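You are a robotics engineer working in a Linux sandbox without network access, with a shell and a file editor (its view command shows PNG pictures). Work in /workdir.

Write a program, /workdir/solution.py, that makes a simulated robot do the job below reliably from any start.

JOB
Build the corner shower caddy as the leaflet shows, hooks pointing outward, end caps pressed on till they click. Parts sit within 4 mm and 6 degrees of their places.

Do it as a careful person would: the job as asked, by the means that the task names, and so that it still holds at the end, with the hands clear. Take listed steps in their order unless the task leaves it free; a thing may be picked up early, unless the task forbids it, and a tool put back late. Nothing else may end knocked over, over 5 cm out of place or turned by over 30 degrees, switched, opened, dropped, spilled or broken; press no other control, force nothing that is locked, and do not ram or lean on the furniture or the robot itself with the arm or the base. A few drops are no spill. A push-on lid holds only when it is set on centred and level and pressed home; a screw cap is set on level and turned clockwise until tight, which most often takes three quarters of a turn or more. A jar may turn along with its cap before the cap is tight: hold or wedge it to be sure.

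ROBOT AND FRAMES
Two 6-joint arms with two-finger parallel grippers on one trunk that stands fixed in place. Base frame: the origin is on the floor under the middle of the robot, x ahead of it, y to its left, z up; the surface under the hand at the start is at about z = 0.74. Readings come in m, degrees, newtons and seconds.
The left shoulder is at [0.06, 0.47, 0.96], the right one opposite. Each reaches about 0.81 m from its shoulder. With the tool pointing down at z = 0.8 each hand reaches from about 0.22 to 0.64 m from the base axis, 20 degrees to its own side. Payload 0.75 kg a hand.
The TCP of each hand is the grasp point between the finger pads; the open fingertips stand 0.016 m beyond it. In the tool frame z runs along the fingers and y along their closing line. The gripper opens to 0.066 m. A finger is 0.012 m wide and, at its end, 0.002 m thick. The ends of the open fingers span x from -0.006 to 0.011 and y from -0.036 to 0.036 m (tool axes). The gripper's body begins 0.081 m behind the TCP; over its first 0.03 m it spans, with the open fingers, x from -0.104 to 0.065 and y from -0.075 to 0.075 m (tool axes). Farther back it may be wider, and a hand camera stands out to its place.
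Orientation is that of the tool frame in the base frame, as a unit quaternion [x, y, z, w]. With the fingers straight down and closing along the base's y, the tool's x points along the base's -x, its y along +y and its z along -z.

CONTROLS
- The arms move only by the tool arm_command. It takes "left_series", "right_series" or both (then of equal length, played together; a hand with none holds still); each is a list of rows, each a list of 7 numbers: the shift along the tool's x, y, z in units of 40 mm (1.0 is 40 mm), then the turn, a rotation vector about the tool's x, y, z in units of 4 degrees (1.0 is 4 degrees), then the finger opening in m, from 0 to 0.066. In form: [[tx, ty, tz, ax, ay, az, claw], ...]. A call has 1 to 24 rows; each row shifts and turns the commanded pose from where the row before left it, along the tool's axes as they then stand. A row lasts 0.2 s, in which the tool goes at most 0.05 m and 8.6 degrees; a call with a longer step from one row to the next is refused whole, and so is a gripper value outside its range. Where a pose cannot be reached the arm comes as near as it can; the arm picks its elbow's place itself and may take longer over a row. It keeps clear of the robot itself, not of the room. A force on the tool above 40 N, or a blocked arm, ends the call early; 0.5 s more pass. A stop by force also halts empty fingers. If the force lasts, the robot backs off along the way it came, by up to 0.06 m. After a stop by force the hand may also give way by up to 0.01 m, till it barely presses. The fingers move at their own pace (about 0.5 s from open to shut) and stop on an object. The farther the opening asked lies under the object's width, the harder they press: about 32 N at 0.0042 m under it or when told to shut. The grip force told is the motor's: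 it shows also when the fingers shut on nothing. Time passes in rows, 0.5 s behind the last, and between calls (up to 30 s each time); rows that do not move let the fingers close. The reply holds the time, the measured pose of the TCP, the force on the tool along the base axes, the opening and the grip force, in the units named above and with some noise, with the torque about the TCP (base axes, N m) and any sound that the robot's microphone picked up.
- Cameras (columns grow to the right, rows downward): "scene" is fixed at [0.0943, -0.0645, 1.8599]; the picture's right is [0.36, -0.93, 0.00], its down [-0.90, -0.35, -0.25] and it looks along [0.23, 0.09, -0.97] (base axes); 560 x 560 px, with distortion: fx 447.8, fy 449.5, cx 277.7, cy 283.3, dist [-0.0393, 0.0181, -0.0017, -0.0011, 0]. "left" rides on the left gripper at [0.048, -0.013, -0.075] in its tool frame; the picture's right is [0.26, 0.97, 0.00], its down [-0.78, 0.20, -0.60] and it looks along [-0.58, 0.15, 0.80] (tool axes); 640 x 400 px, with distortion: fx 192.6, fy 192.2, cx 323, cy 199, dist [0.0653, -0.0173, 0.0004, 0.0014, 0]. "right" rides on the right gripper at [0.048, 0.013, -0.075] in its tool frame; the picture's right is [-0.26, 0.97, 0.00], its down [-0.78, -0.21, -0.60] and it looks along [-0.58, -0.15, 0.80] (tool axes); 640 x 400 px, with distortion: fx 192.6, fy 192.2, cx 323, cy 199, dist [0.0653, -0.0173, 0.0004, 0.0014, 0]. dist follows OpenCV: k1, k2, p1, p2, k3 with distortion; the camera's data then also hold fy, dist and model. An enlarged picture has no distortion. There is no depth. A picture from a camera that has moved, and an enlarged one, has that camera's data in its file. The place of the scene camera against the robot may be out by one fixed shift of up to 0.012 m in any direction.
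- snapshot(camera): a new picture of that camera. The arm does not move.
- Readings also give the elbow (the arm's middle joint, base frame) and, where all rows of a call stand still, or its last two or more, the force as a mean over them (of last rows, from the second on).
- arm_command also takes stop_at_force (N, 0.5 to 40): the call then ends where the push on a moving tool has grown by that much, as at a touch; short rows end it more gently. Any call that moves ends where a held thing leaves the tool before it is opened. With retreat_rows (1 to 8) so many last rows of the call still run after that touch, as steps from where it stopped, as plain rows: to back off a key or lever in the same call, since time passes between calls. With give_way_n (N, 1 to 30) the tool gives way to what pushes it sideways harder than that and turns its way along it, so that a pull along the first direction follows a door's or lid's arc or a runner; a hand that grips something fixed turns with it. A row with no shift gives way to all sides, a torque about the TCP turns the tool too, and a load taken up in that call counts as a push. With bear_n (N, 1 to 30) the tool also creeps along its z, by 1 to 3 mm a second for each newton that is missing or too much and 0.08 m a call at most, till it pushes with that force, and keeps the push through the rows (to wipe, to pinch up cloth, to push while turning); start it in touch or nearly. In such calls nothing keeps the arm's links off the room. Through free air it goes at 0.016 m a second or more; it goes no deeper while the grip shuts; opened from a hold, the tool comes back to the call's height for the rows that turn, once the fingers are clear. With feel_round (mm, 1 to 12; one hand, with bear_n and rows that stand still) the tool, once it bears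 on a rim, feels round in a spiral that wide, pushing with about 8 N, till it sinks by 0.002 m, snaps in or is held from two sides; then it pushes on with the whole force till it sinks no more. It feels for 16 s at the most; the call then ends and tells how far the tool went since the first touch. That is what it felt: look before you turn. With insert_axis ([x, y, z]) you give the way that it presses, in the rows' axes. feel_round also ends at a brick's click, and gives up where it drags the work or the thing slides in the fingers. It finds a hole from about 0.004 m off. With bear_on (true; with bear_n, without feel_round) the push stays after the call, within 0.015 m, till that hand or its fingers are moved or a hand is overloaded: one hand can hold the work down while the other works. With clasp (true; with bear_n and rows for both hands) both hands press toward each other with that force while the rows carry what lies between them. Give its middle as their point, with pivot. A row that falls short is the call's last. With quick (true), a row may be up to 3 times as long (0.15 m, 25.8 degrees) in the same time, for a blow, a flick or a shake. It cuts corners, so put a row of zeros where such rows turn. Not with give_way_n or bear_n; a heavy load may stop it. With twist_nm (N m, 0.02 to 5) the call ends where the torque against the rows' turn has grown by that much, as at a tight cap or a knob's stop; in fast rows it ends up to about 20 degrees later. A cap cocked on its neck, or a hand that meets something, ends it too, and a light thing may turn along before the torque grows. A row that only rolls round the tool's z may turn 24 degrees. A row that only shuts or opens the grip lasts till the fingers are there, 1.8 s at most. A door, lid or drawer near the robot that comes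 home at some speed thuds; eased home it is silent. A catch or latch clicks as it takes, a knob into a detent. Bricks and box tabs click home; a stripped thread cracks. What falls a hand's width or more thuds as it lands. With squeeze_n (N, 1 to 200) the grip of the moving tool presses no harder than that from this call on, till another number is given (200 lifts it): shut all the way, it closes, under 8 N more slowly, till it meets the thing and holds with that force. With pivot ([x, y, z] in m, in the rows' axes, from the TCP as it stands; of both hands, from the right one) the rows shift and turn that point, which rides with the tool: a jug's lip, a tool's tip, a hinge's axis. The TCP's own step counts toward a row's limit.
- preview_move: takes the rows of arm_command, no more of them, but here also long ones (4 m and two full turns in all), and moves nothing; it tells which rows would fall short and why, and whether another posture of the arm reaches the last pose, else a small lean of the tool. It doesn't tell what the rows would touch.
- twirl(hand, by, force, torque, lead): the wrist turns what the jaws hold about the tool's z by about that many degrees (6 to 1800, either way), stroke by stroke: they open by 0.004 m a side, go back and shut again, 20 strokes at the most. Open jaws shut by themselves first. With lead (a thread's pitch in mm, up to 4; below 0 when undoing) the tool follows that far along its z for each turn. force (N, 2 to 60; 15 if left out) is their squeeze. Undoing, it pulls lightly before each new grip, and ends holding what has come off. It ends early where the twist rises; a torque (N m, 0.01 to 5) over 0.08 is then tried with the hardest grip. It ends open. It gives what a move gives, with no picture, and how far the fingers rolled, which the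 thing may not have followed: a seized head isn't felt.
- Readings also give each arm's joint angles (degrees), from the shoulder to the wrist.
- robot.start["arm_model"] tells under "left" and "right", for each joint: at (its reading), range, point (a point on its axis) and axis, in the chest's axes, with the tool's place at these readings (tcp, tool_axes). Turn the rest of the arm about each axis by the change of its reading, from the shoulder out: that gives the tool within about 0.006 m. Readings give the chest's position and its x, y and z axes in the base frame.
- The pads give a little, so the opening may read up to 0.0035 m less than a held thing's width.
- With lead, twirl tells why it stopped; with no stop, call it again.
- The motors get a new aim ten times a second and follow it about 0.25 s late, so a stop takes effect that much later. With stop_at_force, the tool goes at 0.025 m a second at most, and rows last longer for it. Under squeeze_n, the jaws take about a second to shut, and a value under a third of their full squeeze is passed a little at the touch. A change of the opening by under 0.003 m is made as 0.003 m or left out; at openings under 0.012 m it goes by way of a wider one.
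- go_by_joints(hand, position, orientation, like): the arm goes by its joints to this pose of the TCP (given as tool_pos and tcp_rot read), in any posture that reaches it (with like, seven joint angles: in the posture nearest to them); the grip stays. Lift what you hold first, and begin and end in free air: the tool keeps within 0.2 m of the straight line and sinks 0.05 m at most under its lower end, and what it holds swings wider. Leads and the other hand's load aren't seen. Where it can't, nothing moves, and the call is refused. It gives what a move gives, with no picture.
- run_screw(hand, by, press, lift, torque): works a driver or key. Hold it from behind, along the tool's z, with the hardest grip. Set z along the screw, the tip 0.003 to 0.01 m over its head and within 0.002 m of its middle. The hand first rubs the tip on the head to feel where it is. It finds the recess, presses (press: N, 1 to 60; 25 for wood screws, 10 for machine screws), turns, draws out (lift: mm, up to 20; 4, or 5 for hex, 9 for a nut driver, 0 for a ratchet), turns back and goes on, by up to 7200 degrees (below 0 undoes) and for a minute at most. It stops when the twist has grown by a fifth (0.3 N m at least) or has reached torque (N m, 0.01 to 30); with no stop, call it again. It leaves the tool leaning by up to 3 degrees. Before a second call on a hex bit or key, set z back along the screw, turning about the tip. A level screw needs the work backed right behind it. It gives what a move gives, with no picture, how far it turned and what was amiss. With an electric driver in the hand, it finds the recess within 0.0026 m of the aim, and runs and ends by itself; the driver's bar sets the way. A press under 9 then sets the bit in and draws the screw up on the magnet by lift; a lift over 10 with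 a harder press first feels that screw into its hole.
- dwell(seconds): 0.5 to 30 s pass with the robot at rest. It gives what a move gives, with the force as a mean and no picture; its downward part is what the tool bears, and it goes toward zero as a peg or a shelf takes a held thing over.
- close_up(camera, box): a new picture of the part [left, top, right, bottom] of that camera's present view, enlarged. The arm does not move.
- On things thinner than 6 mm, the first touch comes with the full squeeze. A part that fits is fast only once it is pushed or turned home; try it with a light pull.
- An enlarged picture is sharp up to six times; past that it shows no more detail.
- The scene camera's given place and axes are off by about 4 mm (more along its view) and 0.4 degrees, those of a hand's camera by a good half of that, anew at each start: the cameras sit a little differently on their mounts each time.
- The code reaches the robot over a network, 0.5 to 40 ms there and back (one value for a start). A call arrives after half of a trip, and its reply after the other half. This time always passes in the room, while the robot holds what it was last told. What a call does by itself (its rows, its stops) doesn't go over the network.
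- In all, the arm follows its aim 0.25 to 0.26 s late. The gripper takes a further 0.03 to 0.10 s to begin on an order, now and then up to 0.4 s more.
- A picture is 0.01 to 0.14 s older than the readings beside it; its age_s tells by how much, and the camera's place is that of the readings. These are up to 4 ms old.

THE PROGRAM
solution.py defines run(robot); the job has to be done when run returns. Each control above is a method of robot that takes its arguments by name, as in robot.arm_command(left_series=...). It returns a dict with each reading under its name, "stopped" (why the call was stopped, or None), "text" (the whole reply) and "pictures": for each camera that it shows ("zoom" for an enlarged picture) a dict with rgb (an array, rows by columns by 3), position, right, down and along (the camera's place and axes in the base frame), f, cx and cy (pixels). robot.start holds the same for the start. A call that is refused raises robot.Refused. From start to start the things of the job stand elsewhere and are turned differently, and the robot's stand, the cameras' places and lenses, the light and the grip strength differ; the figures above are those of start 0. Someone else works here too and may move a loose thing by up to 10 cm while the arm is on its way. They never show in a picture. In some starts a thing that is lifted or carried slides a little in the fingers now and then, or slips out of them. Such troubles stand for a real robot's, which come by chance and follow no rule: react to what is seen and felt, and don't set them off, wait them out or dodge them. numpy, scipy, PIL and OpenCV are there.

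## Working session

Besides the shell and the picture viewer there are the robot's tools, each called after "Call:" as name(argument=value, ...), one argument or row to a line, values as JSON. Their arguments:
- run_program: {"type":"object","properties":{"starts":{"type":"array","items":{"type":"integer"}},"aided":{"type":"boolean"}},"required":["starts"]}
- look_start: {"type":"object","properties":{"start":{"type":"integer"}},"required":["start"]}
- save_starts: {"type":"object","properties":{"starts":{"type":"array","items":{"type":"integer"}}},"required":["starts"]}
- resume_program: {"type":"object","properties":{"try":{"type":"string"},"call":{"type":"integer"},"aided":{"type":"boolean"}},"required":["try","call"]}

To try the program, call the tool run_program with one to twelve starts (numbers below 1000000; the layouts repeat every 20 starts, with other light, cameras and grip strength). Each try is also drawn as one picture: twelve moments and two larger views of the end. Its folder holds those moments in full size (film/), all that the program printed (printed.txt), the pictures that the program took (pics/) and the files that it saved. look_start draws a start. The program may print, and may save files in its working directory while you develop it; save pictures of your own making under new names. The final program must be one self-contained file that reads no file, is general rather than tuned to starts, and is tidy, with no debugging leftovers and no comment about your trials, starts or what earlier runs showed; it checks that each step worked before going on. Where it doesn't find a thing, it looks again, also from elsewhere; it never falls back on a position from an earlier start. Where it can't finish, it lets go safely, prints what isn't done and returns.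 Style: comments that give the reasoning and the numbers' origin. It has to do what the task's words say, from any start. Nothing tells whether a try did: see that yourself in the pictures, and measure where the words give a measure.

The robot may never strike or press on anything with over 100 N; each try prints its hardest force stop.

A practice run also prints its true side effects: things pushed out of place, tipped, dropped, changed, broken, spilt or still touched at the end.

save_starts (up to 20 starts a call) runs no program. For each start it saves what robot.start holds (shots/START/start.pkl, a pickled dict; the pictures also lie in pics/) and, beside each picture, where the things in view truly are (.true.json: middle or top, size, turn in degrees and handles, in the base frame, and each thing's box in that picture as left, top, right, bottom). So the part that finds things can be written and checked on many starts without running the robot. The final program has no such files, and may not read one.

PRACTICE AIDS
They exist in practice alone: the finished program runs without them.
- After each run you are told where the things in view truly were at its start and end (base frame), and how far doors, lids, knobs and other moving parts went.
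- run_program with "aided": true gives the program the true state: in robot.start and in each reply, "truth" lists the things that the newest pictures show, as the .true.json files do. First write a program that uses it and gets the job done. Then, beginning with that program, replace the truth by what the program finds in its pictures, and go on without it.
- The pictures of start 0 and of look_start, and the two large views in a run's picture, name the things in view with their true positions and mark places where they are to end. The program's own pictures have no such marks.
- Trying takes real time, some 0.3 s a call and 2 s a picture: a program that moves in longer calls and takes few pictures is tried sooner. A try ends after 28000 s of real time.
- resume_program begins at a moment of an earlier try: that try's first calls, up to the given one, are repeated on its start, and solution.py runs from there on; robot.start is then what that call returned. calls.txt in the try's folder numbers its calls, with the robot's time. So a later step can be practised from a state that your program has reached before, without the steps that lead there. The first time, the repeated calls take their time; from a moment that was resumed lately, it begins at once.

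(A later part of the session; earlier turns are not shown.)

```bash
cd /workdir && sed -n 331,600p dev/s5_world.py
```

```text
        """Of many ways in which a thing might lie or lean with its mark at a point, the few that suit the views best."""
        random, rests, mark = self.estimate.random, [np.eye(4), *thing.rests()], thing.mark.mean(0)
        shifts = random.normal(0, 1.5 * MM + np.ptp(thing.mark, 0).mean() / 10, (200, 3))

        def leant(T, degrees):
            middle = pose(apply(T, mark))
            return middle @ from_vector(np.r_[0, 0, 0, random.normal(0, degrees * DEG, 3)]) @ inv(middle) @ T

        def thrown(rest):
            T = leant(turn("z", random.uniform(0, 360)) @ rest, random.choice([2, 18]))
            return pose(point - apply(T, mark)) @ T

        def rated(T):
            thing.put(None, T, np.zeros(6))
            scores = np.zeros(len(shifts))
            for lines in (Lines(view, [thing], spacing=8.0, probe=2.5) for view in views):
                if len(lines.points):
                    pixels = lines.pixels[:, None] + shifts @ lines.view.T[:3, :2] * lines.scale / MM
                    scores += lines.score(pixels, 4.5) / np.sqrt(len(pixels))
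            # Where the pictures leave it open, a thing more likely rests than leans.
            steady = max(rest[2, :3] @ T[2, :3] for rest in rests)
            return scores.max() * (1 + 0.1 * steady ** 60), pose(shifts[scores.argmax()]) @ T

        found, best = [rated(thrown(rests[trial % len(rests)])) for trial in range(1000)], []
        for degrees in (0, 8, 4):
            found += [rated(leant(T, degrees)) for T in best for _ in range(15)]
            best = []
            for _, T in sorted(found, key=lambda guess: -guess[0]):
                if len(best) < 12 and all(deviation(thing, T, other)[2:].max() > 15 for other in best):
                    best.append(T)
        return best[:6]

    def find_fallen(self, thing, arm, view):
        """A thing that has fallen may lie anyhow, and on anything. It takes two views to tell where and how."""
        size, camera = 1.3 * length(thing.cloud - thing.mark.mean(0)).max() / MM, view.T
        points = self.stray_patches(thing, view)[:2]
        for point, first in [(point, self.close_up(arm, point[None], size)) for point in points]:
            # The first view is tied to the nearest landmark, and so stays good while the hand moves on.
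            landmark = min(self.standing(), key=lambda other: length(other.T[:3, 3] - point))
            self.tripod.put(landmark, camera, spread(1, 1, 0.1, 0.1))
            first.camera = self.tripod
            aside = min((point + [0, step, 0] for step in (0.15, -0.15)),
                        key=lambda aside: abs(aside[1]) - 3 * abs(aside[1] - camera[1, 3]))
            arm, view = self.glance(aside)
            crossings = [crossing(camera[:3, 3], point, view.T[:3, 3], other) for other in self.stray_patches(thing, view)]
            gap, middle = min(((gap, middle) for gap, middle in crossings if TABLE_Z - 0.01 < middle[2] < TABLE_Z + 0.28),
                              key=lambda option: option[0], default=(np.inf, None))
            dev.note('   crossing', point, gap, middle)  #D
            if gap < 0.015 and self.make_out(thing, [first, self.close_up(arm, middle[None], size)], middle):
                return self.mark_known(thing)

    def make_out(self, thing, views, point):
        start, fits = self.estimate.save(), []
        for T in self.tumbles(thing, views, point):
            self.estimate.restore(start)
            thing.put(None, T, spread(10, 10, 10, 10))
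            self.estimate.fit(self.sights(views, [thing]), (5, 4, 2.5, 1.2))
            (share,), (count,) = self.support(views, [thing])
            fits.append(((share - 0.5) * np.sqrt(count), self.estimate.save()))
        self.estimate.restore(max(fits, key=lambda fit: fit[0])[1])
        thing.loosen(spread(2, 2, 4, 4))
        agreement = self.match(views, self.known() + [thing], [thing])
        dev.note('   FALLEN', thing.name, agreement, thing.T[:3, 3], round(tilt_of(thing.T)), np.array([f[0] for f in fits]))  #D
        dev.show(views, [thing], self, 'fallen')  #D
        dev.compare(self, [thing])  #D
        if agreement > 0.73:
            return True
        self.estimate.restore(start)
        return False

    def locate(self, arm):
        """Take a wide picture and work out from the known things where the hand truly is."""
        view, landmarks = self.photo(arm), self.standing()
        self.age()
        start = self.estimate.save()
        if landmarks and self.match([view], landmarks, landmarks, reaches=(7, 4, 2), enough=0.7) < 0.45:
            self.estimate.restore(start)
        any(t.fallen for t in self.missing()) and dev.snap(self, 'wide', (view, arm, self.missing(), dev.truth))  #D
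        return view

    def inspect(self, thing, arms, more=np.zeros((0, 3)), others=()):
        """Take close looks at a thing, and at some more points, from these hands, and fit all that
        shows. The thing counts as much as all the given others. Returns the views."""
        views = [self.close_up(arm, np.r_[apply(thing.T, thing.cloud[::5]), more]) for arm in arms]
        self.age()
        dev.snap(self, 'look', (views, thing))  #D
        self.match(views, self.known(), [thing], [other for other in others if other is not thing], enough=0.72)
        return views

    def age(self):
        """Nothing is taken to stand quite still between two looks."""
        for thing in self.standing():
            thing.loosen(spread(0.1, 0.05, 0.05, 0.1) if thing.parent else spread(0.4, 0, 0, 0.2))

    def retire(self, arm):
        """Draw the hand back to its own side, high over the table."""
        side = np.sign(arm.shoulder[1])
        T = aimed((0.34, side * 0.33, 1.03), -side * 27, 15)
        if length(T[:3, 3] - arm.hand.T[:3, 3]) > 0.04:
            self.travel(arm, T, may_ask=False)

    def glance(self, point, tilt=None, heading=None):
        """Look at a point from a third of a metre with the nearer hand, the more slantwise the farther
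        off it is. Shut fingers leave the most of the picture free. Returns the arm and its view."""
        point = np.clip(point, [0.24, -0.56, TABLE_Z], [0.72, 0.56, TABLE_Z + 0.2])  # within both arms' reach
        arm = min(self.arms, key=lambda arm: (arm.held is not None, length(point - arm.shoulder)))
        tilt = tilt or np.clip(75 * (length((point - arm.shoulder)[:2]) - 0.25), 0, 45)
        T = aimed(point, arm.bearing(point) if heading is None else heading, tilt) @ shift(10, 0, -300)
        obstacles = self.obstacles()
        while room(obstacles, apply(T, np.r_[HAND_CLOUD, finger_cloud(0)])) < 20:
            T = lifted(T, 20)
        if length(self.other(arm).hand.T[:2, 3] - T[:2, 3]) < 0.35:
            self.retire(self.other(arm))
        self.travel(arm, T, opening=0)
        return arm, self.locate(arm)

    def scan(self, point):
        """Note where the table shows round a point, and look there for whatever is missing."""
        arm, view = self.glance(np.array(point))
        contrast, free = self.contrast(view)
        plain = free & (np.abs(contrast[..., 0]) < 0.3) & (length(contrast[..., 1:]) < 0.06)
        self.table |= (self.plan_view(view, plain, 0) > 0.7) & self.well_seen(view, PLAN)
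        for thing in self.missing():
            if thing.seats and length(thing.T[:2, 3] - point[:2]) < 0.1:
                self.find_in_seat(thing, arm)
            # The seat in the base could be taken for the drip pan itself.
            if not thing.known and (self.base.known or thing is not self.drip_pan):
                self.find(thing, arm, view)
        dev.show([view], self.known(), self, 'survey')  #D
        fallen = [thing for thing in self.missing() if thing.fallen]
        if fallen:
            self.find_fallen(min(fallen, key=lambda thing: length(thing.T[:3, 3] - point)), arm, view)

    def missing(self):
        return [thing for thing in self.things if not thing.known and not thing.parent
                and (thing.fallen or thing not in self.legs)]

    def seek(self):
        """Follow the leads, then go over the whole table from there outwards, till nothing is missing."""
        stops = [np.array([x, y, TABLE_Z]) for x in (0.3, 0.42, 0.55) for y in (0.48, 0.27, 0.06, -0.06, -0.27, -0.48)]
        first, followed = self.leads[0][1] if self.leads else stops[0], []
        while self.missing():
            leads = [point for thing, point in self.leads
                     if not thing.known and all(length(point - done) > 0.03 for done in followed)]
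            if not leads and not stops:
                raise Mishap("cannot find the " + ", ".join(thing.name for thing in self.missing()))
            stops.sort(key=lambda stop: length(stop - first))
            followed.append(leads[0] if leads else stops.pop(0))
            # A little chance keeps a second search from taking the same pictures as the first.
            self.scan(followed[-1] + self.estimate.random.uniform(-0.015, 0.015, 3))
        self.leads.clear()

    def calibrate(self, arm):
        """The fingers are always in the same place, and so tell how the camera sits on its mount."""
        wide = View(self.robot.start["pictures"][arm.side], arm.camera)
        cloud = finger_cloud(arm.width)
        ends = self.close_up(arm, apply(arm.hand.T, cloud[cloud[:, 2] > -0.02]), 4)
        for view, doubt in ((wide, 3), (wide, 3), (ends, 1.5)):
            arm.camera.loosen(spread(doubt, doubt, 0, 0))
            self.match([view], [arm.fingers], [arm.fingers], reaches=(5, 3, 1.5), enough=0.95)
            dev.note('  CAL', arm.side, self.agreement([view], [arm.fingers]), self.estimate.state[arm.camera.slot][:3] / MM)  #D
        arm.camera.loosen(spread(0.3, 0.3, 0.2, 0.2))

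    def survey(self):
        for arm in self.arms:
            self.calibrate(arm)
        for x, y in ((0.5, 0.31), (0.52, 0.02), (0.35, 0.15), (0.35, 0.45)):
            self.scan((x, y, TABLE_Z))
            self.scan((x, -y, TABLE_Z))
        self.seek()
        self.sort_legs()
        for thing in self.things:
            self.table |= footprint(apply(thing.T, thing.cloud), 8)

    def sort_legs(self):
        """Tell the long legs from the short ones by trying both shapes on each peg of the rack."""
        arm, _ = self.glance(self.rack.T[:3, 3] + 0.05 * UP, 30, 0)
        view = self.close_up(arm, apply(self.rack.T, [(x, 0, z) for x in (-0.135, 0.135) for z in (0, 0.134)]))
        self.match([view], self.known(), self.known())
        doubt, start = spread(1.5, 0.3, 0.5, 0), self.estimate.save()

        def trial(leg, place):
            leg.put(self.rack, self.rack.T @ place, doubt)
            agreement = self.match([view], [leg], [leg], reaches=(4, 2), enough=0.0)
            self.estimate.restore(start)
            return agreement

        scores = np.array([[trial(self.long_legs[0], place), trial(self.short_legs[0], place)] for place in RACK_PLACES])
        dev.note('legs', scores.T)  #D
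        if scores.max(1).min() < 0.55:
            self.lose(self.rack)
            raise Mishap("the legs are not where the rack should have them")
        for leg, number in zip(self.legs, np.argsort(scores[:, 1] - scores[:, 0])):
            leg.put(self.rack, self.rack.T @ RACK_PLACES[number], doubt)
            leg.known = True
        self.match([view], self.known(), self.legs, enough=0.0)
        dev.show([view], self.known(), self, 'legs')  #D
        dev.compare(self)  #D

    def forearm(self, arm, q):
        """Points along the axis of the forearm, which is 60 mm thick."""
        frames = arm.frames(q)
        return np.linspace(frames[2][:3, 3], frames[3][:3, 3], 16)

    def obstacles(self, without=None, other=None):
        """A search tree over all that stands on the table, and over the other arm if that is given."""
        clouds = [apply(thing.T, thing.cloud) for thing in self.standing() if thing is not without]
        if other:
            clouds += [apply(other.hand.T, np.r_[HAND_CLOUD, finger_cloud(other.width)])]
            clouds += [self.forearm(other, other.q) + step for step in 0.03 * np.r_[np.eye(3), -np.eye(3)]]
        return cKDTree(np.concatenate([np.zeros((0, 3)), *clouds]))

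    def travel(self, arm, T, opening=None, may_ask=True):
        """Rise, swing over at the least height that clears everything, and come down to T.
        If there is no such way, the other arm is asked to make room."""
        if arm.ease(T) < -8:
            raise Mishap(f"the {arm.side} arm cannot reach there")
        obstacles, best = self.obstacles(other=self.other(arm)), (-np.inf, None)
        cloud = np.r_[HAND_CLOUD, finger_cloud(arm.width)[::3], finger_cloud(opening or arm.width)[::3]]
        if arm.held:
            cloud = np.r_[cloud, apply(inv(arm.hand.T) @ arm.held.T, arm.held.cloud[::4])]

        def raised(start, height):
            start = pose(max(0.02, height - start[2, 3]) * UP) @ start
            inward = pose(0.01 * unit((arm.shoulder - start[:3, 3]) * [1, 1, 0]))
            for _ in range(15):
                if arm.joints_for(start)[2] < LOWEST[2]:
                    start = inward @ start
            return start

        lowest = min(arm.hand.T[2, 3], T[2, 3])
        for height in np.arange(lowest, max(lowest + 0.01, 1.17), 0.025):
            over = raised(arm.hand.T, height), raised(T, height)
            ends = [arm.joints_for(end) for end in over]
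            least = np.inf
            for q in np.linspace(*ends, 2 + int(np.abs(ends[1] - ends[0]).max() / 2.5)):
                least = min(least, room(obstacles, apply(arm.frames(q)[-1] @ arm.hand.offset, cloud)),
                            room(obstacles, self.forearm(arm, q), 60) - 30, arm.clearance(q))
                if least <= best[0]:
                    break
            if least > best[0]:
                best = least, over
            if least > 22:
                break
        dev.note('  travel', arm.side, T[:3, 3], 'room', best[0], 'via', best[1][0][2, 3], best[1][1][2, 3], arm.joints_for(T).round())  #D
        if best[0] < 6 and may_ask:
            self.retire(self.other(arm))
            return self.travel(arm, T, opening, may_ask=False)
        if best[0] < 6:
            raise Mishap(f"no free way for the {arm.side} arm")
        first, last = best[1]
        arm.go([*(between(arm.hand.T, first, k / 4) for k in range(1, 5)),
                *(between(last, T, k / 4) for k in range(5))], 24 if arm.held else 36, opening)
        # Sag and friction leave the hand up to 15 mm off.
        if length(arm.miss(T, PINCH[:3, 3])) > 30:
            raise arm.halted("did not get there")
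```

```bash
cd /workdir && sed -i 's/todo=list(PLANS\[START\])/todo=list(PLANS.get(START,[]))/' dev/patch.py && cat dev/s4_arm.py && python3 build.py && cat solution.py | head -3
```

```text
# ---------------------------------------------------------------------------
# The arms. Joints, in degrees: waist, shoulder, elbow, forearm roll, wrist, tool roll
# ---------------------------------------------------------------------------

# Link lengths from robot.start["arm_model"]. The elbow sits a little ahead of the upper arm.
LINKS = [np.eye(4), np.eye(4), shift(59.55, 0, 300), shift(z=300), np.eye(4), shift(z=199.7)]
AXES = "zyyzyz"
UPPER_ARM, FOREARM, HAND_LENGTH, CRANK = 0.30585, 0.3, 0.1997, 11.227
# Inside the joints' ranges, and off the straight elbow and the straight wrist.
LOWEST, HIGHEST = np.array([-120, -60, 30, -150, 18, -160]), np.array([120, 66, 165, 150, 118, 160])
# Friction leaves each joint this far short of its aim, and it gives like a spring (N m / rad).
# Both come from the readings while a joint is swept to and fro, or pressed against the table.
LAG = np.array([0.2, 0.85, 0.22, 0.22, 0.2, 0.3])
STIFFNESS = np.array([50.0, 250.0, 340.0, 12.0, 110.0, 6.0])
# How far the true hand may be from the read one, as pictures from many postures show. Lasting:
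# each joint's zero, the shoulder's place and the tool's seat. Passing: what changes with posture.
LASTING = np.r_[np.array([0.7, 0.2, 0.2, 2, 1.5, 2.5]) * DEG, np.array([4.5, 2.5, 1]) * MM, spread(0.5, 0.5, 0.4, 0.2)]
PASSING = spread(1, 1, 0.2, 0.2)
WIDE_OPEN, EMPTY = 66.0, 0.8  # mm; a tray's wall, the thinnest thing held, reads about 2


class Mishap(Exception):
    """A step went wrong in a way that another go may mend."""


class Arm:
    def __init__(self, robot, side, estimate):
        self.robot, self.side = robot, side
        self.shoulder = np.array([0.06, 0.47 if side == "left" else -0.47, 0.96])
        self.hand = Body(estimate, HAND, unknowns=len(LASTING) + len(PASSING))
        self.hand.loosen(np.r_[LASTING, PASSING])
        self.fingers = Body(estimate, parent=self.hand, unknowns=0)
        self.camera, self.grip = Body(estimate), Body(estimate)
        self.q, self.width, self.held, self.snaps = np.zeros(6), None, None, 0
        self.read(robot.start)
        picture = robot.start["pictures"][side]
        axes = Rotation.from_matrix(np.transpose([picture[axis] for axis in ("right", "down", "along")]))
        self.camera.put(self.hand, pose(picture["position"], axes.as_matrix()), np.zeros(6))
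        self.grip.put(self.hand, self.hand.T @ PINCH, np.zeros(6))
        # The robot is sent aim = wish + trim + lag, the lag on the side to which each joint last went.
        self.sent, self.wish, self.trim, self.heading = self.hand.anchor, self.q, np.zeros(6), np.zeros(6)
        self.opening = WIDE_OPEN

    def halted(self, why):
        """After a stop, or a row that fell short, the robot aims at where it has got to."""
        self.sent, self.wish, self.trim, self.heading = self.hand.anchor, self.q, np.zeros(6), np.zeros(6)
        return Mishap(f"the {self.side} arm {why}")

    def frames(self, q):
        frames = [pose(self.shoulder)]
        for link, axis, angle in zip(LINKS, AXES, q):
            frames.append(frames[-1] @ link @ turn(axis, angle))
        return frames[1:]

    def jacobian(self, q):
        """Shift and turn of the tool, in its own axes, for a radian of each joint."""
        frames = self.frames(q)
        joints = [inv(frames[-1]) @ frame for frame in frames]
        axes = np.array([joint[:3, "xyz".index(axis)] for joint, axis in zip(joints, AXES)])
        return np.c_[np.cross([joint[:3, 3] for joint in joints], axes), axes].T

    def solve(self, T):
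        """Joint angles, elbow up, at which the tool reads T. Out of reach the elbow comes out straight."""
        wrist = T[:3, 3] - HAND_LENGTH * T[:3, 2] - self.shoulder
        span = np.clip(length(wrist), 0.02, UPPER_ARM + FOREARM - 1e-6)
        waist = np.arctan2(wrist[1], wrist[0]) / DEG
        lean = (np.arctan2(length(wrist[:2]), wrist[2])
                - np.arccos((UPPER_ARM ** 2 + span ** 2 - FOREARM ** 2) / (2 * UPPER_ARM * span))) / DEG
        bend = np.arccos((span ** 2 - UPPER_ARM ** 2 - FOREARM ** 2) / (2 * UPPER_ARM * FOREARM)) / DEG
        R = turn("y", -lean - bend) @ turn("z", -waist) @ T
        hand = np.arctan2([R[1, 2], length(R[:2, 2]), R[2, 1]], [R[0, 2], R[2, 2], -R[2, 0]]) / DEG
        return np.r_[waist, lean - CRANK, bend + CRANK, hand]

    def error_basis(self, q):
        shoulder = np.r_[self.frames(q)[-1][:3, :3].T, np.zeros((3, 3))]
        return np.c_[self.jacobian(q), shoulder, np.eye(6), np.eye(6)]

    def joints_for(self, T):
        """Joint angles at which the tool truly is at T."""
        q = self.solve(T @ inv(self.hand.offset))
        for _ in range(2):
            q = self.solve(T @ inv(from_vector(self.error_basis(q) @ self.hand.estimate.state[self.hand.slot])))
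        return q

    def clearance(self, q, opening=WIDE_OPEN):
        """The gap (mm) between the hand and the robot's stand or the room. The stand is a beam with a round
        foot for each arm, as large as preview_move has them. Beyond the ends of the table may be a wall."""
        x, y, z = apply(self.frames(q)[-1], np.r_[HAND_CLOUD, finger_cloud(opening)[::4]]).T
        feet = np.hypot(x - self.shoulder[0], np.abs(y) - abs(self.shoulder[1])) - 0.107
        return np.min([np.maximum(x - 0.174, z - 0.829), np.maximum(feet, z - 0.888), 0.7 - np.abs(y)]) / MM

    def ease(self, T):
        """Degrees left to the nearest joint limit at T; below zero it cannot be taken."""
        q = self.joints_for(T)
        return min((q - LOWEST).min(), (HIGHEST - q).min())

    def bearing(self, point):
        """The direction from the shoulder to a point, in degrees."""
        return np.arctan2(point[1] - self.shoulder[1], point[0] - self.shoulder[0]) / DEG

    def tool_for(self, T):
        """Where the tool has to be for what it holds to be at T."""
        return T @ inv(self.held.T) @ self.hand.T

    @property
    def load_point(self):
        """The origin of what is held, in the tool's axes."""
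        return (inv(self.hand.T) @ self.held.T)[:3, 3]

    def read(self, reply):
        self.hand.anchor = pose(reply[self.side + "_tool_pos"],
                                Rotation.from_quat(reply[self.side + "_tcp_rot"]).as_matrix())
        q = self.solve(self.hand.anchor)
        # What was learnt about the passing errors wears off as the joints travel.
        keep = np.exp(-0.02 - length(q - self.q) / 60)
        self.hand.fade(np.r_[np.ones(len(LASTING)), np.full(len(PASSING), keep)], np.r_[LASTING, PASSING])
        self.q, self.hand.basis = q, self.error_basis(q)
        width = reply[self.side + "_grip_width"] / MM
        if width != self.width:
            self.width, self.fingers.solids = width, finger_solids(width)
        self.snaps += "snap" in reply["text"]
        self.reply = reply

    def follow(self, path, opening=None):
        """Go through these joint angles, one row for each."""
        self.opening = self.opening if opening is None else float(np.clip(opening, 0, WIDE_OPEN))
        rows = []
        for q in path:
            self.heading = np.clip(self.heading + (q - self.wish) / 0.1, -1, 1)
            self.wish = q
            aim = q + self.trim + LAG * self.heading
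            aim[2] = max(aim[2], CRANK + 8)  # an aim out of reach would be dropped without notice
            aim = self.frames(aim)[-1]
            step = to_vector(inv(self.sent) @ aim)
            pieces = 1 + int(max(length(step[:3]) / 0.048, length(step[3:]) / (8.3 * DEG)))
            for left in range(pieces, 0, -1):
                step = to_vector(inv(self.sent) @ aim) / left
                self.sent = self.sent @ from_vector(step)
                rows.append([*(step[:3] / 0.04).tolist(), *(step[3:] / (4 * DEG)).tolist(), self.opening * MM])
        for first in range(0, len(rows), 24):
            self.read(self.robot.arm_command(**{self.side + "_series": rows[first:first + 24]}))
            if self.reply["stopped"]:
                raise self.halted(self.reply["stopped"])
            if "out of reach" in self.reply["text"]:
                raise self.halted("fell short")
            if self.held and self.width < EMPTY:
                raise Mishap(f"the {self.held.name} has left the fingers")

    def set_fingers(self, opening):
        self.follow([self.wish] * 2, opening)

    def go(self, poses, pace=30.0, opening=None):
        """Move by the joints through true poses of the tool, pace (mm) in a row, and ease off at both ends."""
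        stops = np.array([self.wish, *map(self.joints_for, poses)])
        tools = [self.frames(q)[-1] for q in stops]
        legs = [max(length(a[:3, 3] - b[:3, 3]) / MM, 5 * np.abs(p - q).max(), 1e-3)
                for a, b, p, q in zip(tools, tools[1:], stops, stops[1:])]
        marks = np.r_[0, np.cumsum(legs)]
        rows = int(np.ceil(marks[-1] / pace + min(1.5, marks[-1] / pace / 2)))
        speed = np.minimum(np.minimum(np.arange(1, rows + 1), np.arange(rows, 0, -1)), 2.5)
        along = np.cumsum(speed) / speed.sum() * marks[-1]
        self.follow(np.transpose([np.interp(along, marks, angles) for angles in stops.T]), opening)

    def miss(self, T, point):
        """How far (mm) a point given in the tool's axes is from where the tool at T would have it."""
        return (apply(self.hand.T, point) - apply(T, point)) / MM

    def settle(self, T, point, within=0.8, fresh=True):
        """Bring a point of the tool to its place. Friction stops the joints at much the same spot
        each time they come the same way, so come down a few times and trim the aim by the mean miss."""
        q, inward = self.joints_for(T), -np.sign(self.shoulder[1])
        rise = self.joints_for(lifted(T, 14)) - q
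        back = np.where(np.abs(rise) > 0.7, rise, 0.7 * np.array([inward, -1, -1, inward, 1, inward]))
        for gain in (1.0 if fresh else 0.4, 0.6, 0.4, 0.3, 0.3, 0.3):
            self.follow([q + share * back for share in (0.5, 1, 0.6, 0.3, 0.1, 0)])
            self.trim += gain * np.clip(q - self.q, -3, 3)
            miss = self.miss(T, point)
            if gain < 1 and length(miss[:2]) < within and abs(miss[2]) < 1.5:
                break
        # Joints that need not move for the way down rest best in the middle of their friction.
        self.heading[[0, 3, 5]] *= np.abs(rise[[0, 3, 5]]) > 0.3

    def slide(self, T, pace=8.0):
        """Move straight to T."""
        start = self.frames(self.wish)[-1] @ self.hand.offset
        pieces = 1 + int(length(T[:3, 3] - start[:3, 3]) / 0.015)
        self.go([between(start, T, (k + 1) / pieces) for k in range(pieces)], pace)

    def relax(self):
        """Stop pushing: wish for the place where the arm is."""
        self.follow([(self.wish + self.q) / 2, self.q])
import os,sys
os.environ['OMP_NUM_THREADS']=os.environ['OPENBLAS_NUM_THREADS']='1'
sys.path.insert(0,'/workdir/dev')
```

```bash
cd /workdir && cat > dev/patch.py <<'EOF'
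PLANS={20:[('long leg','pick'),('hook','pick'),('brush pot','hover'),('soap','hover')],
21:[('drip pan','hover'),('hook','insert'),('short leg','hover'),('drain grid','insert')],
22:[('long leg','hover'),('hook shelf','insert'),('end cap','insert'),('soap pan','hover')],
23:[('hook','pick'),('short leg','pick'),('soap shelf','insert'),('brush pot','pick')],
24:[('end cap','pick'),('cap','weak')],
26:[('hook','pick'),('hook','pick'),('cap','weak'),('drain grid','pick')]}
todo=list(PLANS.get(START,[]));_deliver,_travel,_press,_insert=Handler.deliver,Bench.travel,Handler.press,Handler.insert
def drop(arm,when):
    if arm.held and (arm.held.name,when) in todo and getattr(arm,'delivering',0):
        todo.remove((arm.held.name,when));dev.note('DROPPING',arm.held.name,when)
        h=arm.held;arm.held=None;arm.set_fingers(arm.width+7);arm.set_fingers(arm.opening)
        if h.name.endswith('leg') or h.name=='brush pot' or when=='insert': arm.slide(lifted(arm.hand.T,50))
        arm.held=h;arm.set_fingers(0)
def deliver(self,arm,place):
    arm.delivering=bool(place.on)
    try: return _deliver(self,arm,place)
    finally: arm.delivering=False
def travel(self,arm,*a,**k):
    drop(arm,'pick');_travel(self,arm,*a,**k);drop(arm,'hover')
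def insert(self,arm,T,place):
    drop(arm,'insert');return _insert(self,arm,T,place)
def press(self,arm,forces):
    if arm.held and ('cap','weak') in todo: dev.note('DROPPING weak press');return
    _press(self,arm,forces)
Handler.deliver,Bench.travel,Handler.press,Handler.insert=deliver,travel,press,insert
EOF
```

```text
(no output)
```

Call:
run_program(
  starts=[20,21,22,23,24,26,27,28],
  aided=true,
)

```text
start 20: the program ran to its end; ended at 1233 s after 751 calls; force stops 0; side effects: none; picture: runs/030_start20/film.png
truly, at the start (base frame, m): caddy base middle [0.503, -0.004, 0.753], turned -91.0 degrees; hook shelf middle [0.46, 0.277, 0.75], turned -91.0 degrees; soap shelf middle [0.468, -0.336, 0.75], turned -93.0 degrees; long leg middle [0.32, 0.445, 0.812], turned -93.0 degrees; short leg middle [0.317, 0.395, 0.797], turned -93.0 degrees; long leg middle [0.311, 0.295, 0.812], turned -93.0 degrees; short leg middle [0.314, 0.345, 0.797], turned -93.0 degrees; long leg middle [0.308, 0.246, 0.812], turned -93.0 degrees; short leg middle [0.305, 0.196, 0.797], turned -93.0 degrees; flannel hook middle [0.289, -0.371, 0.777], turned -95.0 degrees; flannel hook middle [0.283, -0.43, 0.777], turned -95.0 degrees; drip pan middle [0.329, 0.098, 0.751], turned -6.0 degrees; soap pan middle [0.286, -0.013, 0.75], turned 5.0 degrees; drain grid middle [0.338, -0.107, 0.752], turned 17.0 degrees; rose soap middle [0.274, -0.19, 0.75], turned 5.0 degrees; brush pot middle [0.322, -0.279, 0.775], turned -80.0 degrees
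truly, at the end (base frame, m): caddy base middle [0.396, 0.001, 0.753], turned -91.0 degrees; hook shelf middle [0.392, 0.002, 0.86], turned -91.0 degrees; soap shelf middle [0.396, 0.002, 0.938], turned -91.0 degrees; long leg middle [0.36, -0.1, 0.812], turned -75.0 degrees; short leg middle [0.36, -0.1, 0.905], turned 129.0 degrees; long leg middle [0.365, 0.105, 0.812], turned -75.0 degrees; short leg middle [0.364, 0.105, 0.905], turned 163.0 degrees; long leg middle [0.465, 0.0, 0.812], turned 164.0 degrees; short leg middle [0.465, 0.0, 0.905], turned -165.0 degrees; flannel hook middle [0.297, 0.063, 0.859], turned -108.0 degrees; flannel hook middle [0.294, -0.055, 0.859], turned -74.0 degrees; drip pan middle [0.367, 0.002, 0.757], turned -92.0 degrees; soap pan middle [0.355, 0.004, 0.942], turned 89.0 degrees; drain grid middle [0.355, 0.003, 0.949], turned 90.0 degrees; rose soap middle [0.355, 0.004, 0.971], turned 90.0 degrees; brush pot middle [0.416, 0.002, 0.967], turned -141.0 degrees

start 21: the program ran to its end; ended at 1328 s after 789 calls; force stops 2, the hardest at 43 N; side effects: none; picture: runs/030_start21/film.png
truly, at the start (base frame, m): caddy base middle [0.604, -0.019, 0.753], turned -102.0 degrees; hook shelf middle [0.618, 0.31, 0.75], turned -91.0 degrees; soap shelf middle [0.628, -0.339, 0.75], turned -99.0 degrees; long leg middle [0.424, 0.401, 0.812], turned -100.0 degrees; short leg middle [0.416, 0.352, 0.797], turned -100.0 degrees; long leg middle [0.399, 0.253, 0.812], turned -100.0 degrees; short leg middle [0.408, 0.302, 0.797], turned -100.0 degrees; long leg middle [0.391, 0.204, 0.812], turned -100.0 degrees; short leg middle [0.383, 0.155, 0.797], turned -100.0 degrees; flannel hook middle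 [0.423, -0.44, 0.777], turned -100.0 degrees; flannel hook middle [0.412, -0.499, 0.777], turned -100.0 degrees; drip pan middle [0.402, 0.06, 0.751], turned -8.0 degrees; soap pan middle [0.383, -0.031, 0.75], turned 5.0 degrees; drain grid middle [0.365, -0.112, 0.752], turned 7.0 degrees; rose soap middle [0.427, -0.198, 0.75], turned 9.0 degrees; brush pot middle [0.472, -0.292, 0.775], turned -104.0 degrees
truly, at the end (base frame, m): caddy base middle [0.42, -0.025, 0.753], turned -91.0 degrees; hook shelf middle [0.415, -0.025, 0.86], turned -91.0 degrees; soap shelf middle [0.42, -0.024, 0.938], turned -91.0 degrees; long leg middle [0.385, -0.127, 0.812], turned -73.0 degrees; short leg middle [0.385, -0.127, 0.905], turned 136.0 degrees; long leg middle [0.388, 0.079, 0.812], turned -61.0 degrees; short leg middle [0.388, 0.079, 0.905], turned 162.0 degrees; long leg middle [0.489, -0.025, 0.812], turned 144.0 degrees; short leg middle [0.489, -0.025, 0.905], turned -29.0 degrees; flannel hook middle [0.32, 0.035, 0.859], turned -108.0 degrees; flannel hook middle [0.318, -0.083, 0.859], turned -74.0 degrees; drip pan middle [0.391, -0.025, 0.757], turned -91.0 degrees; soap pan middle [0.426, -0.614, 0.75], turned -90.0 degrees; drain grid middle [0.478, -0.205, 0.752], turned 90.0 degrees; rose soap middle [0.396, -0.251, 0.75], turned -30.0 degrees; brush pot middle [0.472, -0.292, 0.775], turned -104.0 degrees

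start 22: the program ran to its end; ended at 1293 s after 750 calls; force stops 0; side effects: none; picture: runs/030_start22/film.png
truly, at the start (base frame, m): caddy base middle [0.605, -0.026, 0.753], turned -97.0 degrees; hook shelf middle [0.628, 0.281, 0.75], turned -110.0 degrees; soap shelf middle [0.599, -0.36, 0.75], turned -77.0 degrees; long leg middle [0.403, 0.447, 0.812], turned -84.0 degrees; short leg middle [0.409, 0.398, 0.797], turned -84.0 degrees; long leg middle [0.42, 0.298, 0.812], turned -84.0 degrees; short leg middle [0.414, 0.348, 0.797], turned -84.0 degrees; long leg middle [0.425, 0.248, 0.812], turned -84.0 degrees; short leg middle [0.43, 0.199, 0.797], turned -84.0 degrees; flannel hook middle [0.416, -0.403, 0.777], turned -77.0 degrees; flannel hook middle [0.429, -0.462, 0.777], turned -77.0 degrees; drip pan middle [0.381, 0.088, 0.751], turned 20.0 degrees; soap pan middle [0.363, -0.055, 0.75], turned -10.0 degrees; drain grid middle [0.444, -0.166, 0.752], turned 20.0 degrees; rose soap middle [0.355, -0.197, 0.75], turned -7.0 degrees; brush pot middle [0.367, -0.272, 0.775], turned -107.0 degrees
truly, at the end (base frame, m): caddy base middle [0.405, -0.003, 0.753], turned -91.0 degrees; hook shelf middle [0.4, -0.003, 0.86], turned -91.0 degrees; soap shelf middle [0.406, -0.003, 0.938], turned -92.0 degrees; long leg middle [0.369, -0.105, 0.812], turned -60.0 degrees; short leg middle [0.369, -0.105, 0.905], turned -46.0 degrees; long leg middle [0.374, 0.1, 0.812], turned -76.0 degrees; short leg middle [0.374, 0.1, 0.905], turned 164.0 degrees; long leg middle [0.475, -0.005, 0.812], turned -55.0 degrees; short leg middle [0.475, -0.005, 0.905], turned -32.0 degrees; flannel hook middle [0.306, 0.058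, 0.859], turned -108.0 degrees; flannel hook middle [0.303, -0.06, 0.859], turned -74.0 degrees; drip pan middle [0.376, -0.003, 0.757], turned -91.0 degrees; soap pan middle [0.365, -0.001, 0.942], turned -92.0 degrees; drain grid middle [0.364, -0.001, 0.949], turned 88.0 degrees; rose soap middle [0.364, -0.001, 0.971], turned 87.0 degrees; brush pot middle [0.427, -0.003, 0.967], turned 0.0 degrees

start 23: the program ran to its end; ended at 905 s after 391 calls; force stops 0; side effects: none; picture: runs/030_start23/film.png
truly, at the start (base frame, m): caddy base middle [0.573, -0.04, 0.753], turned -87.0 degrees; hook shelf middle [0.569, 0.285, 0.75], turned -84.0 degrees; soap shelf middle [0.585, -0.364, 0.75], turned -86.0 degrees; long leg middle [0.389, 0.417, 0.812], turned -83.0 degrees; short leg middle [0.395, 0.367, 0.797], turned -83.0 degrees; long leg middle [0.406, 0.268, 0.812], turned -83.0 degrees; short leg middle [0.4, 0.318, 0.797], turned -83.0 degrees; long leg middle [0.412, 0.218, 0.812], turned -83.0 degrees; short leg middle [0.418, 0.169, 0.797], turned -83.0 degrees; flannel hook middle [0.41, -0.423, 0.777], turned -107.0 degrees; flannel hook middle [0.392, -0.48, 0.777], turned -107.0 degrees; drip pan middle [0.39, 0.069, 0.751], turned -7.0 degrees; soap pan middle [0.394, -0.018, 0.75], turned 14.0 degrees; drain grid middle [0.362, -0.109, 0.752], turned 0.0 degrees; rose soap middle [0.395, -0.184, 0.75], turned -7.0 degrees; brush pot middle [0.414, -0.302, 0.775], turned -86.0 degrees
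truly, at the end (base frame, m): caddy base middle [0.404, -0.006, 0.753], turned -91.0 degrees; hook shelf middle [0.399, -0.006, 0.86], turned -91.0 degrees; soap shelf middle [0.585, -0.364, 0.75], turned -86.0 degrees; long leg middle [0.368, -0.108, 0.812], turned -60.0 degrees; short leg middle [0.394, 0.368, 0.797], turned -84.0 degrees; long leg middle [0.372, 0.097, 0.812], turned -90.0 degrees; short leg middle [0.4, 0.318, 0.797], turned -84.0 degrees; long leg middle [0.472, -0.007, 0.812], turned -46.0 degrees; short leg middle [0.417, 0.169, 0.797], turned -84.0 degrees; flannel hook middle [0.369, -0.407, 0.756], turned 156.0 degrees; flannel hook middle [0.392, -0.48, 0.777], turned -107.0 degrees; drip pan middle [0.375, -0.006, 0.757], turned -91.0 degrees; soap pan middle [0.43, -0.602, 0.75], turned 29.0 degrees; drain grid middle [0.433, -0.213, 0.752], turned 89.0 degrees; rose soap middle [0.354, -0.227, 0.75], turned 89.0 degrees; brush pot middle [0.414, -0.302, 0.775], turned -86.0 degrees

start 24: the program ran to its end; ended at 1417 s after 880 calls; force stops 0; side effects: none; picture: runs/030_start24/film.png
truly, at the start (base frame, m): caddy base middle [0.61, -0.056, 0.753], turned -89.0 degrees; hook shelf middle [0.562, 0.247, 0.75], turned -86.0 degrees; soap shelf middle [0.606, -0.366, 0.75], turned -84.0 degrees; long leg middle [0.389, 0.382, 0.812], turned -86.0 degrees; short leg middle [0.392, 0.332, 0.797], turned -86.0 degrees; long leg middle [0.398, 0.232, 0.812], turned -86.0 degrees; short leg middle [0.395, 0.282, 0.797], turned -86.0 degrees; long leg middle [0.401, 0.182, 0.812], turned -86.0 degrees; short leg middle [0.404, 0.132, 0.797], turned -86.0 degrees; flannel hook middle [0.393, -0.413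, 0.777], turned -86.0 degrees; flannel hook middle [0.396, -0.473, 0.777], turned -86.0 degrees; drip pan middle [0.398, 0.052, 0.751], turned 1.0 degrees; soap pan middle [0.371, -0.03, 0.75], turned 12.0 degrees; drain grid middle [0.406, -0.116, 0.752], turned -6.0 degrees; rose soap middle [0.437, -0.19, 0.75], turned -8.0 degrees; brush pot middle [0.356, -0.287, 0.775], turned -82.0 degrees
truly, at the end (base frame, m): caddy base middle [0.409, -0.049, 0.753], turned -93.0 degrees; hook shelf middle [0.405, -0.048, 0.86], turned -92.0 degrees; soap shelf middle [0.408, -0.048, 0.938], turned -92.0 degrees; long leg middle [0.371, -0.15, 0.812], turned -65.0 degrees; short leg middle [0.371, -0.15, 0.905], turned -48.0 degrees; long leg middle [0.38, 0.055, 0.812], turned -74.0 degrees; short leg middle [0.38, 0.055, 0.905], turned 178.0 degrees; long leg middle [0.478, -0.052, 0.812], turned -151.0 degrees; short leg middle [0.478, -0.052, 0.905], turned -18.0 degrees; flannel hook middle [0.311, 0.015, 0.859], turned -109.0 degrees; flannel hook middle [0.306, -0.103, 0.859], turned -75.0 degrees; drip pan middle [0.38, -0.048, 0.757], turned -92.0 degrees; soap pan middle [0.367, -0.046, 0.942], turned 88.0 degrees; drain grid middle [0.368, -0.044, 0.949], turned 88.0 degrees; rose soap middle [0.368, -0.045, 0.971], turned 88.0 degrees; brush pot middle [0.429, -0.049, 0.967], turned -142.0 degrees

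start 26: the program ran to its end; ended at 640 s after 347 calls; force stops 0; side effects: none; picture: runs/030_start26/film.png
truly, at the start (base frame, m): caddy base middle [0.614, -0.029, 0.753], turned -84.0 degrees; hook shelf middle [0.578, 0.289, 0.75], turned -64.0 degrees; soap shelf middle [0.598, -0.367, 0.75], turned -97.0 degrees; long leg middle [0.357, 0.426, 0.812], turned -83.0 degrees; short leg middle [0.363, 0.376, 0.797], turned -83.0 degrees; long leg middle [0.375, 0.277, 0.812], turned -83.0 degrees; short leg middle [0.369, 0.327, 0.797], turned -83.0 degrees; long leg middle [0.381, 0.227, 0.812], turned -83.0 degrees; short leg middle [0.387, 0.178, 0.797], turned -83.0 degrees; flannel hook middle [0.416, -0.428, 0.777], turned -101.0 degrees; flannel hook middle [0.404, -0.486, 0.777], turned -101.0 degrees; drip pan middle [0.39, 0.073, 0.751], turned -12.0 degrees; soap pan middle [0.422, -0.012, 0.75], turned 2.0 degrees; drain grid middle [0.409, -0.097, 0.752], turned -16.0 degrees; rose soap middle [0.434, -0.168, 0.75], turned 3.0 degrees; brush pot middle [0.439, -0.273, 0.775], turned -65.0 degrees
truly, at the end (base frame, m): caddy base middle [0.417, -0.001, 0.753], turned -91.0 degrees; hook shelf middle [0.412, -0.001, 0.86], turned -91.0 degrees; soap shelf middle [0.598, -0.367, 0.75], turned -97.0 degrees; long leg middle [0.381, -0.103, 0.812], turned -53.0 degrees; short leg middle [0.362, 0.377, 0.797], turned -83.0 degrees; long leg middle [0.385, 0.103, 0.812], turned -76.0 degrees; short leg middle [0.368, 0.327, 0.797], turned -83.0 degrees; long leg middle [0.485, -0.002, 0.812], turned -56.0 degrees; short leg middle [0.385, 0.178, 0.797], turned -83.0 degrees; flannel hook middle [0.376, -0.432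, 0.764], turned -98.0 degrees; flannel hook middle [0.403, -0.486, 0.777], turned -101.0 degrees; drip pan middle [0.388, 0.0, 0.757], turned -91.0 degrees; soap pan middle [0.436, -0.604, 0.75], turned -90.0 degrees; drain grid middle [0.509, -0.208, 0.752], turned 60.0 degrees; rose soap middle [0.365, -0.224, 0.75], turned -30.0 degrees; brush pot middle [0.439, -0.273, 0.775], turned -65.0 degrees

start 27: the program ran to its end; ended at 1207 s after 750 calls; force stops 0; side effects: none; picture: runs/030_start27/film.png
truly, at the start (base frame, m): caddy base middle [0.607, -0.017, 0.753], turned -95.0 degrees; hook shelf middle [0.588, 0.323, 0.75], turned -102.0 degrees; soap shelf middle [0.582, -0.325, 0.75], turned -96.0 degrees; long leg middle [0.39, 0.388, 0.812], turned -82.0 degrees; short leg middle [0.397, 0.338, 0.797], turned -82.0 degrees; long leg middle [0.41, 0.239, 0.812], turned -82.0 degrees; short leg middle [0.404, 0.289, 0.797], turned -82.0 degrees; long leg middle [0.417, 0.19, 0.812], turned -82.0 degrees; short leg middle [0.424, 0.14, 0.797], turned -82.0 degrees; flannel hook middle [0.41, -0.42, 0.777], turned -75.0 degrees; flannel hook middle [0.425, -0.478, 0.777], turned -75.0 degrees; drip pan middle [0.363, 0.063, 0.751], turned 1.0 degrees; soap pan middle [0.384, -0.014, 0.75], turned -1.0 degrees; drain grid middle [0.417, -0.104, 0.752], turned 12.0 degrees; rose soap middle [0.366, -0.18, 0.75], turned -25.0 degrees; brush pot middle [0.427, -0.292, 0.775], turned -85.0 degrees
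truly, at the end (base frame, m): caddy base middle [0.396, -0.03, 0.753], turned -92.0 degrees; hook shelf middle [0.392, -0.03, 0.86], turned -92.0 degrees; soap shelf middle [0.396, -0.031, 0.938], turned -92.0 degrees; long leg middle [0.359, -0.132, 0.812], turned -61.0 degrees; short leg middle [0.36, -0.132, 0.905], turned -48.0 degrees; long leg middle [0.365, 0.073, 0.812], turned -77.0 degrees; short leg middle [0.365, 0.073, 0.905], turned -179.0 degrees; long leg middle [0.465, -0.032, 0.812], turned -151.0 degrees; short leg middle [0.465, -0.033, 0.905], turned -32.0 degrees; flannel hook middle [0.297, 0.031, 0.859], turned -109.0 degrees; flannel hook middle [0.294, -0.086, 0.859], turned -75.0 degrees; drip pan middle [0.368, -0.029, 0.757], turned -92.0 degrees; soap pan middle [0.354, -0.03, 0.942], turned 88.0 degrees; drain grid middle [0.354, -0.028, 0.949], turned -92.0 degrees; rose soap middle [0.354, -0.029, 0.971], turned 88.0 degrees; brush pot middle [0.418, -0.03, 0.967], turned -131.0 degrees

start 28: the program ran to its end; ended at 1102 s after 681 calls; force stops 0; side effects: none; picture: runs/030_start28/film.png
truly, at the start (base frame, m): caddy base middle [0.553, -0.003, 0.753], turned -92.0 degrees; hook shelf middle [0.559, 0.288, 0.75], turned -101.0 degrees; soap shelf middle [0.568, -0.322, 0.75], turned -81.0 degrees; long leg middle [0.394, 0.424, 0.812], turned -93.0 degrees; short leg middle [0.391, 0.374, 0.797], turned -93.0 degrees; long leg middle [0.385, 0.275, 0.812], turned -93.0 degrees; short leg middle [0.388, 0.324, 0.797], turned -93.0 degrees; long leg middle [0.383, 0.225, 0.812], turned -93.0 degrees; short leg middle [0.38, 0.175, 0.797], turned -93.0 degrees; flannel hook middle [0.402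, -0.417, 0.777], turned -98.0 degrees; flannel hook middle [0.394, -0.477, 0.777], turned -98.0 degrees; drip pan middle [0.37, 0.103, 0.751], turned 6.0 degrees; soap pan middle [0.375, -0.022, 0.75], turned 15.0 degrees; drain grid middle [0.361, -0.12, 0.752], turned -1.0 degrees; rose soap middle [0.353, -0.192, 0.75], turned 22.0 degrees; brush pot middle [0.348, -0.273, 0.775], turned -109.0 degrees
truly, at the end (base frame, m): caddy base middle [0.402, -0.007, 0.753], turned -88.0 degrees; hook shelf middle [0.397, -0.007, 0.86], turned -88.0 degrees; soap shelf middle [0.402, -0.007, 0.938], turned -88.0 degrees; long leg middle [0.371, -0.11, 0.812], turned -71.0 degrees; short leg middle [0.371, -0.11, 0.905], turned -59.0 degrees; long leg middle [0.364, 0.094, 0.812], turned -86.0 degrees; short leg middle [0.364, 0.094, 0.905], turned 152.0 degrees; long leg middle [0.47, -0.005, 0.812], turned -43.0 degrees; short leg middle [0.47, -0.004, 0.905], turned -44.0 degrees; flannel hook middle [0.299, 0.049, 0.859], turned -105.0 degrees; flannel hook middle [0.303, -0.069, 0.859], turned -71.0 degrees; drip pan middle [0.373, -0.009, 0.757], turned 92.0 degrees; soap pan middle [0.36, -0.007, 0.942], turned -88.0 degrees; drain grid middle [0.36, -0.007, 0.949], turned -89.0 degrees; rose soap middle [0.36, -0.008, 0.971], turned 91.0 degrees; brush pot middle [0.421, -0.006, 0.967], turned -179.0 degrees
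```

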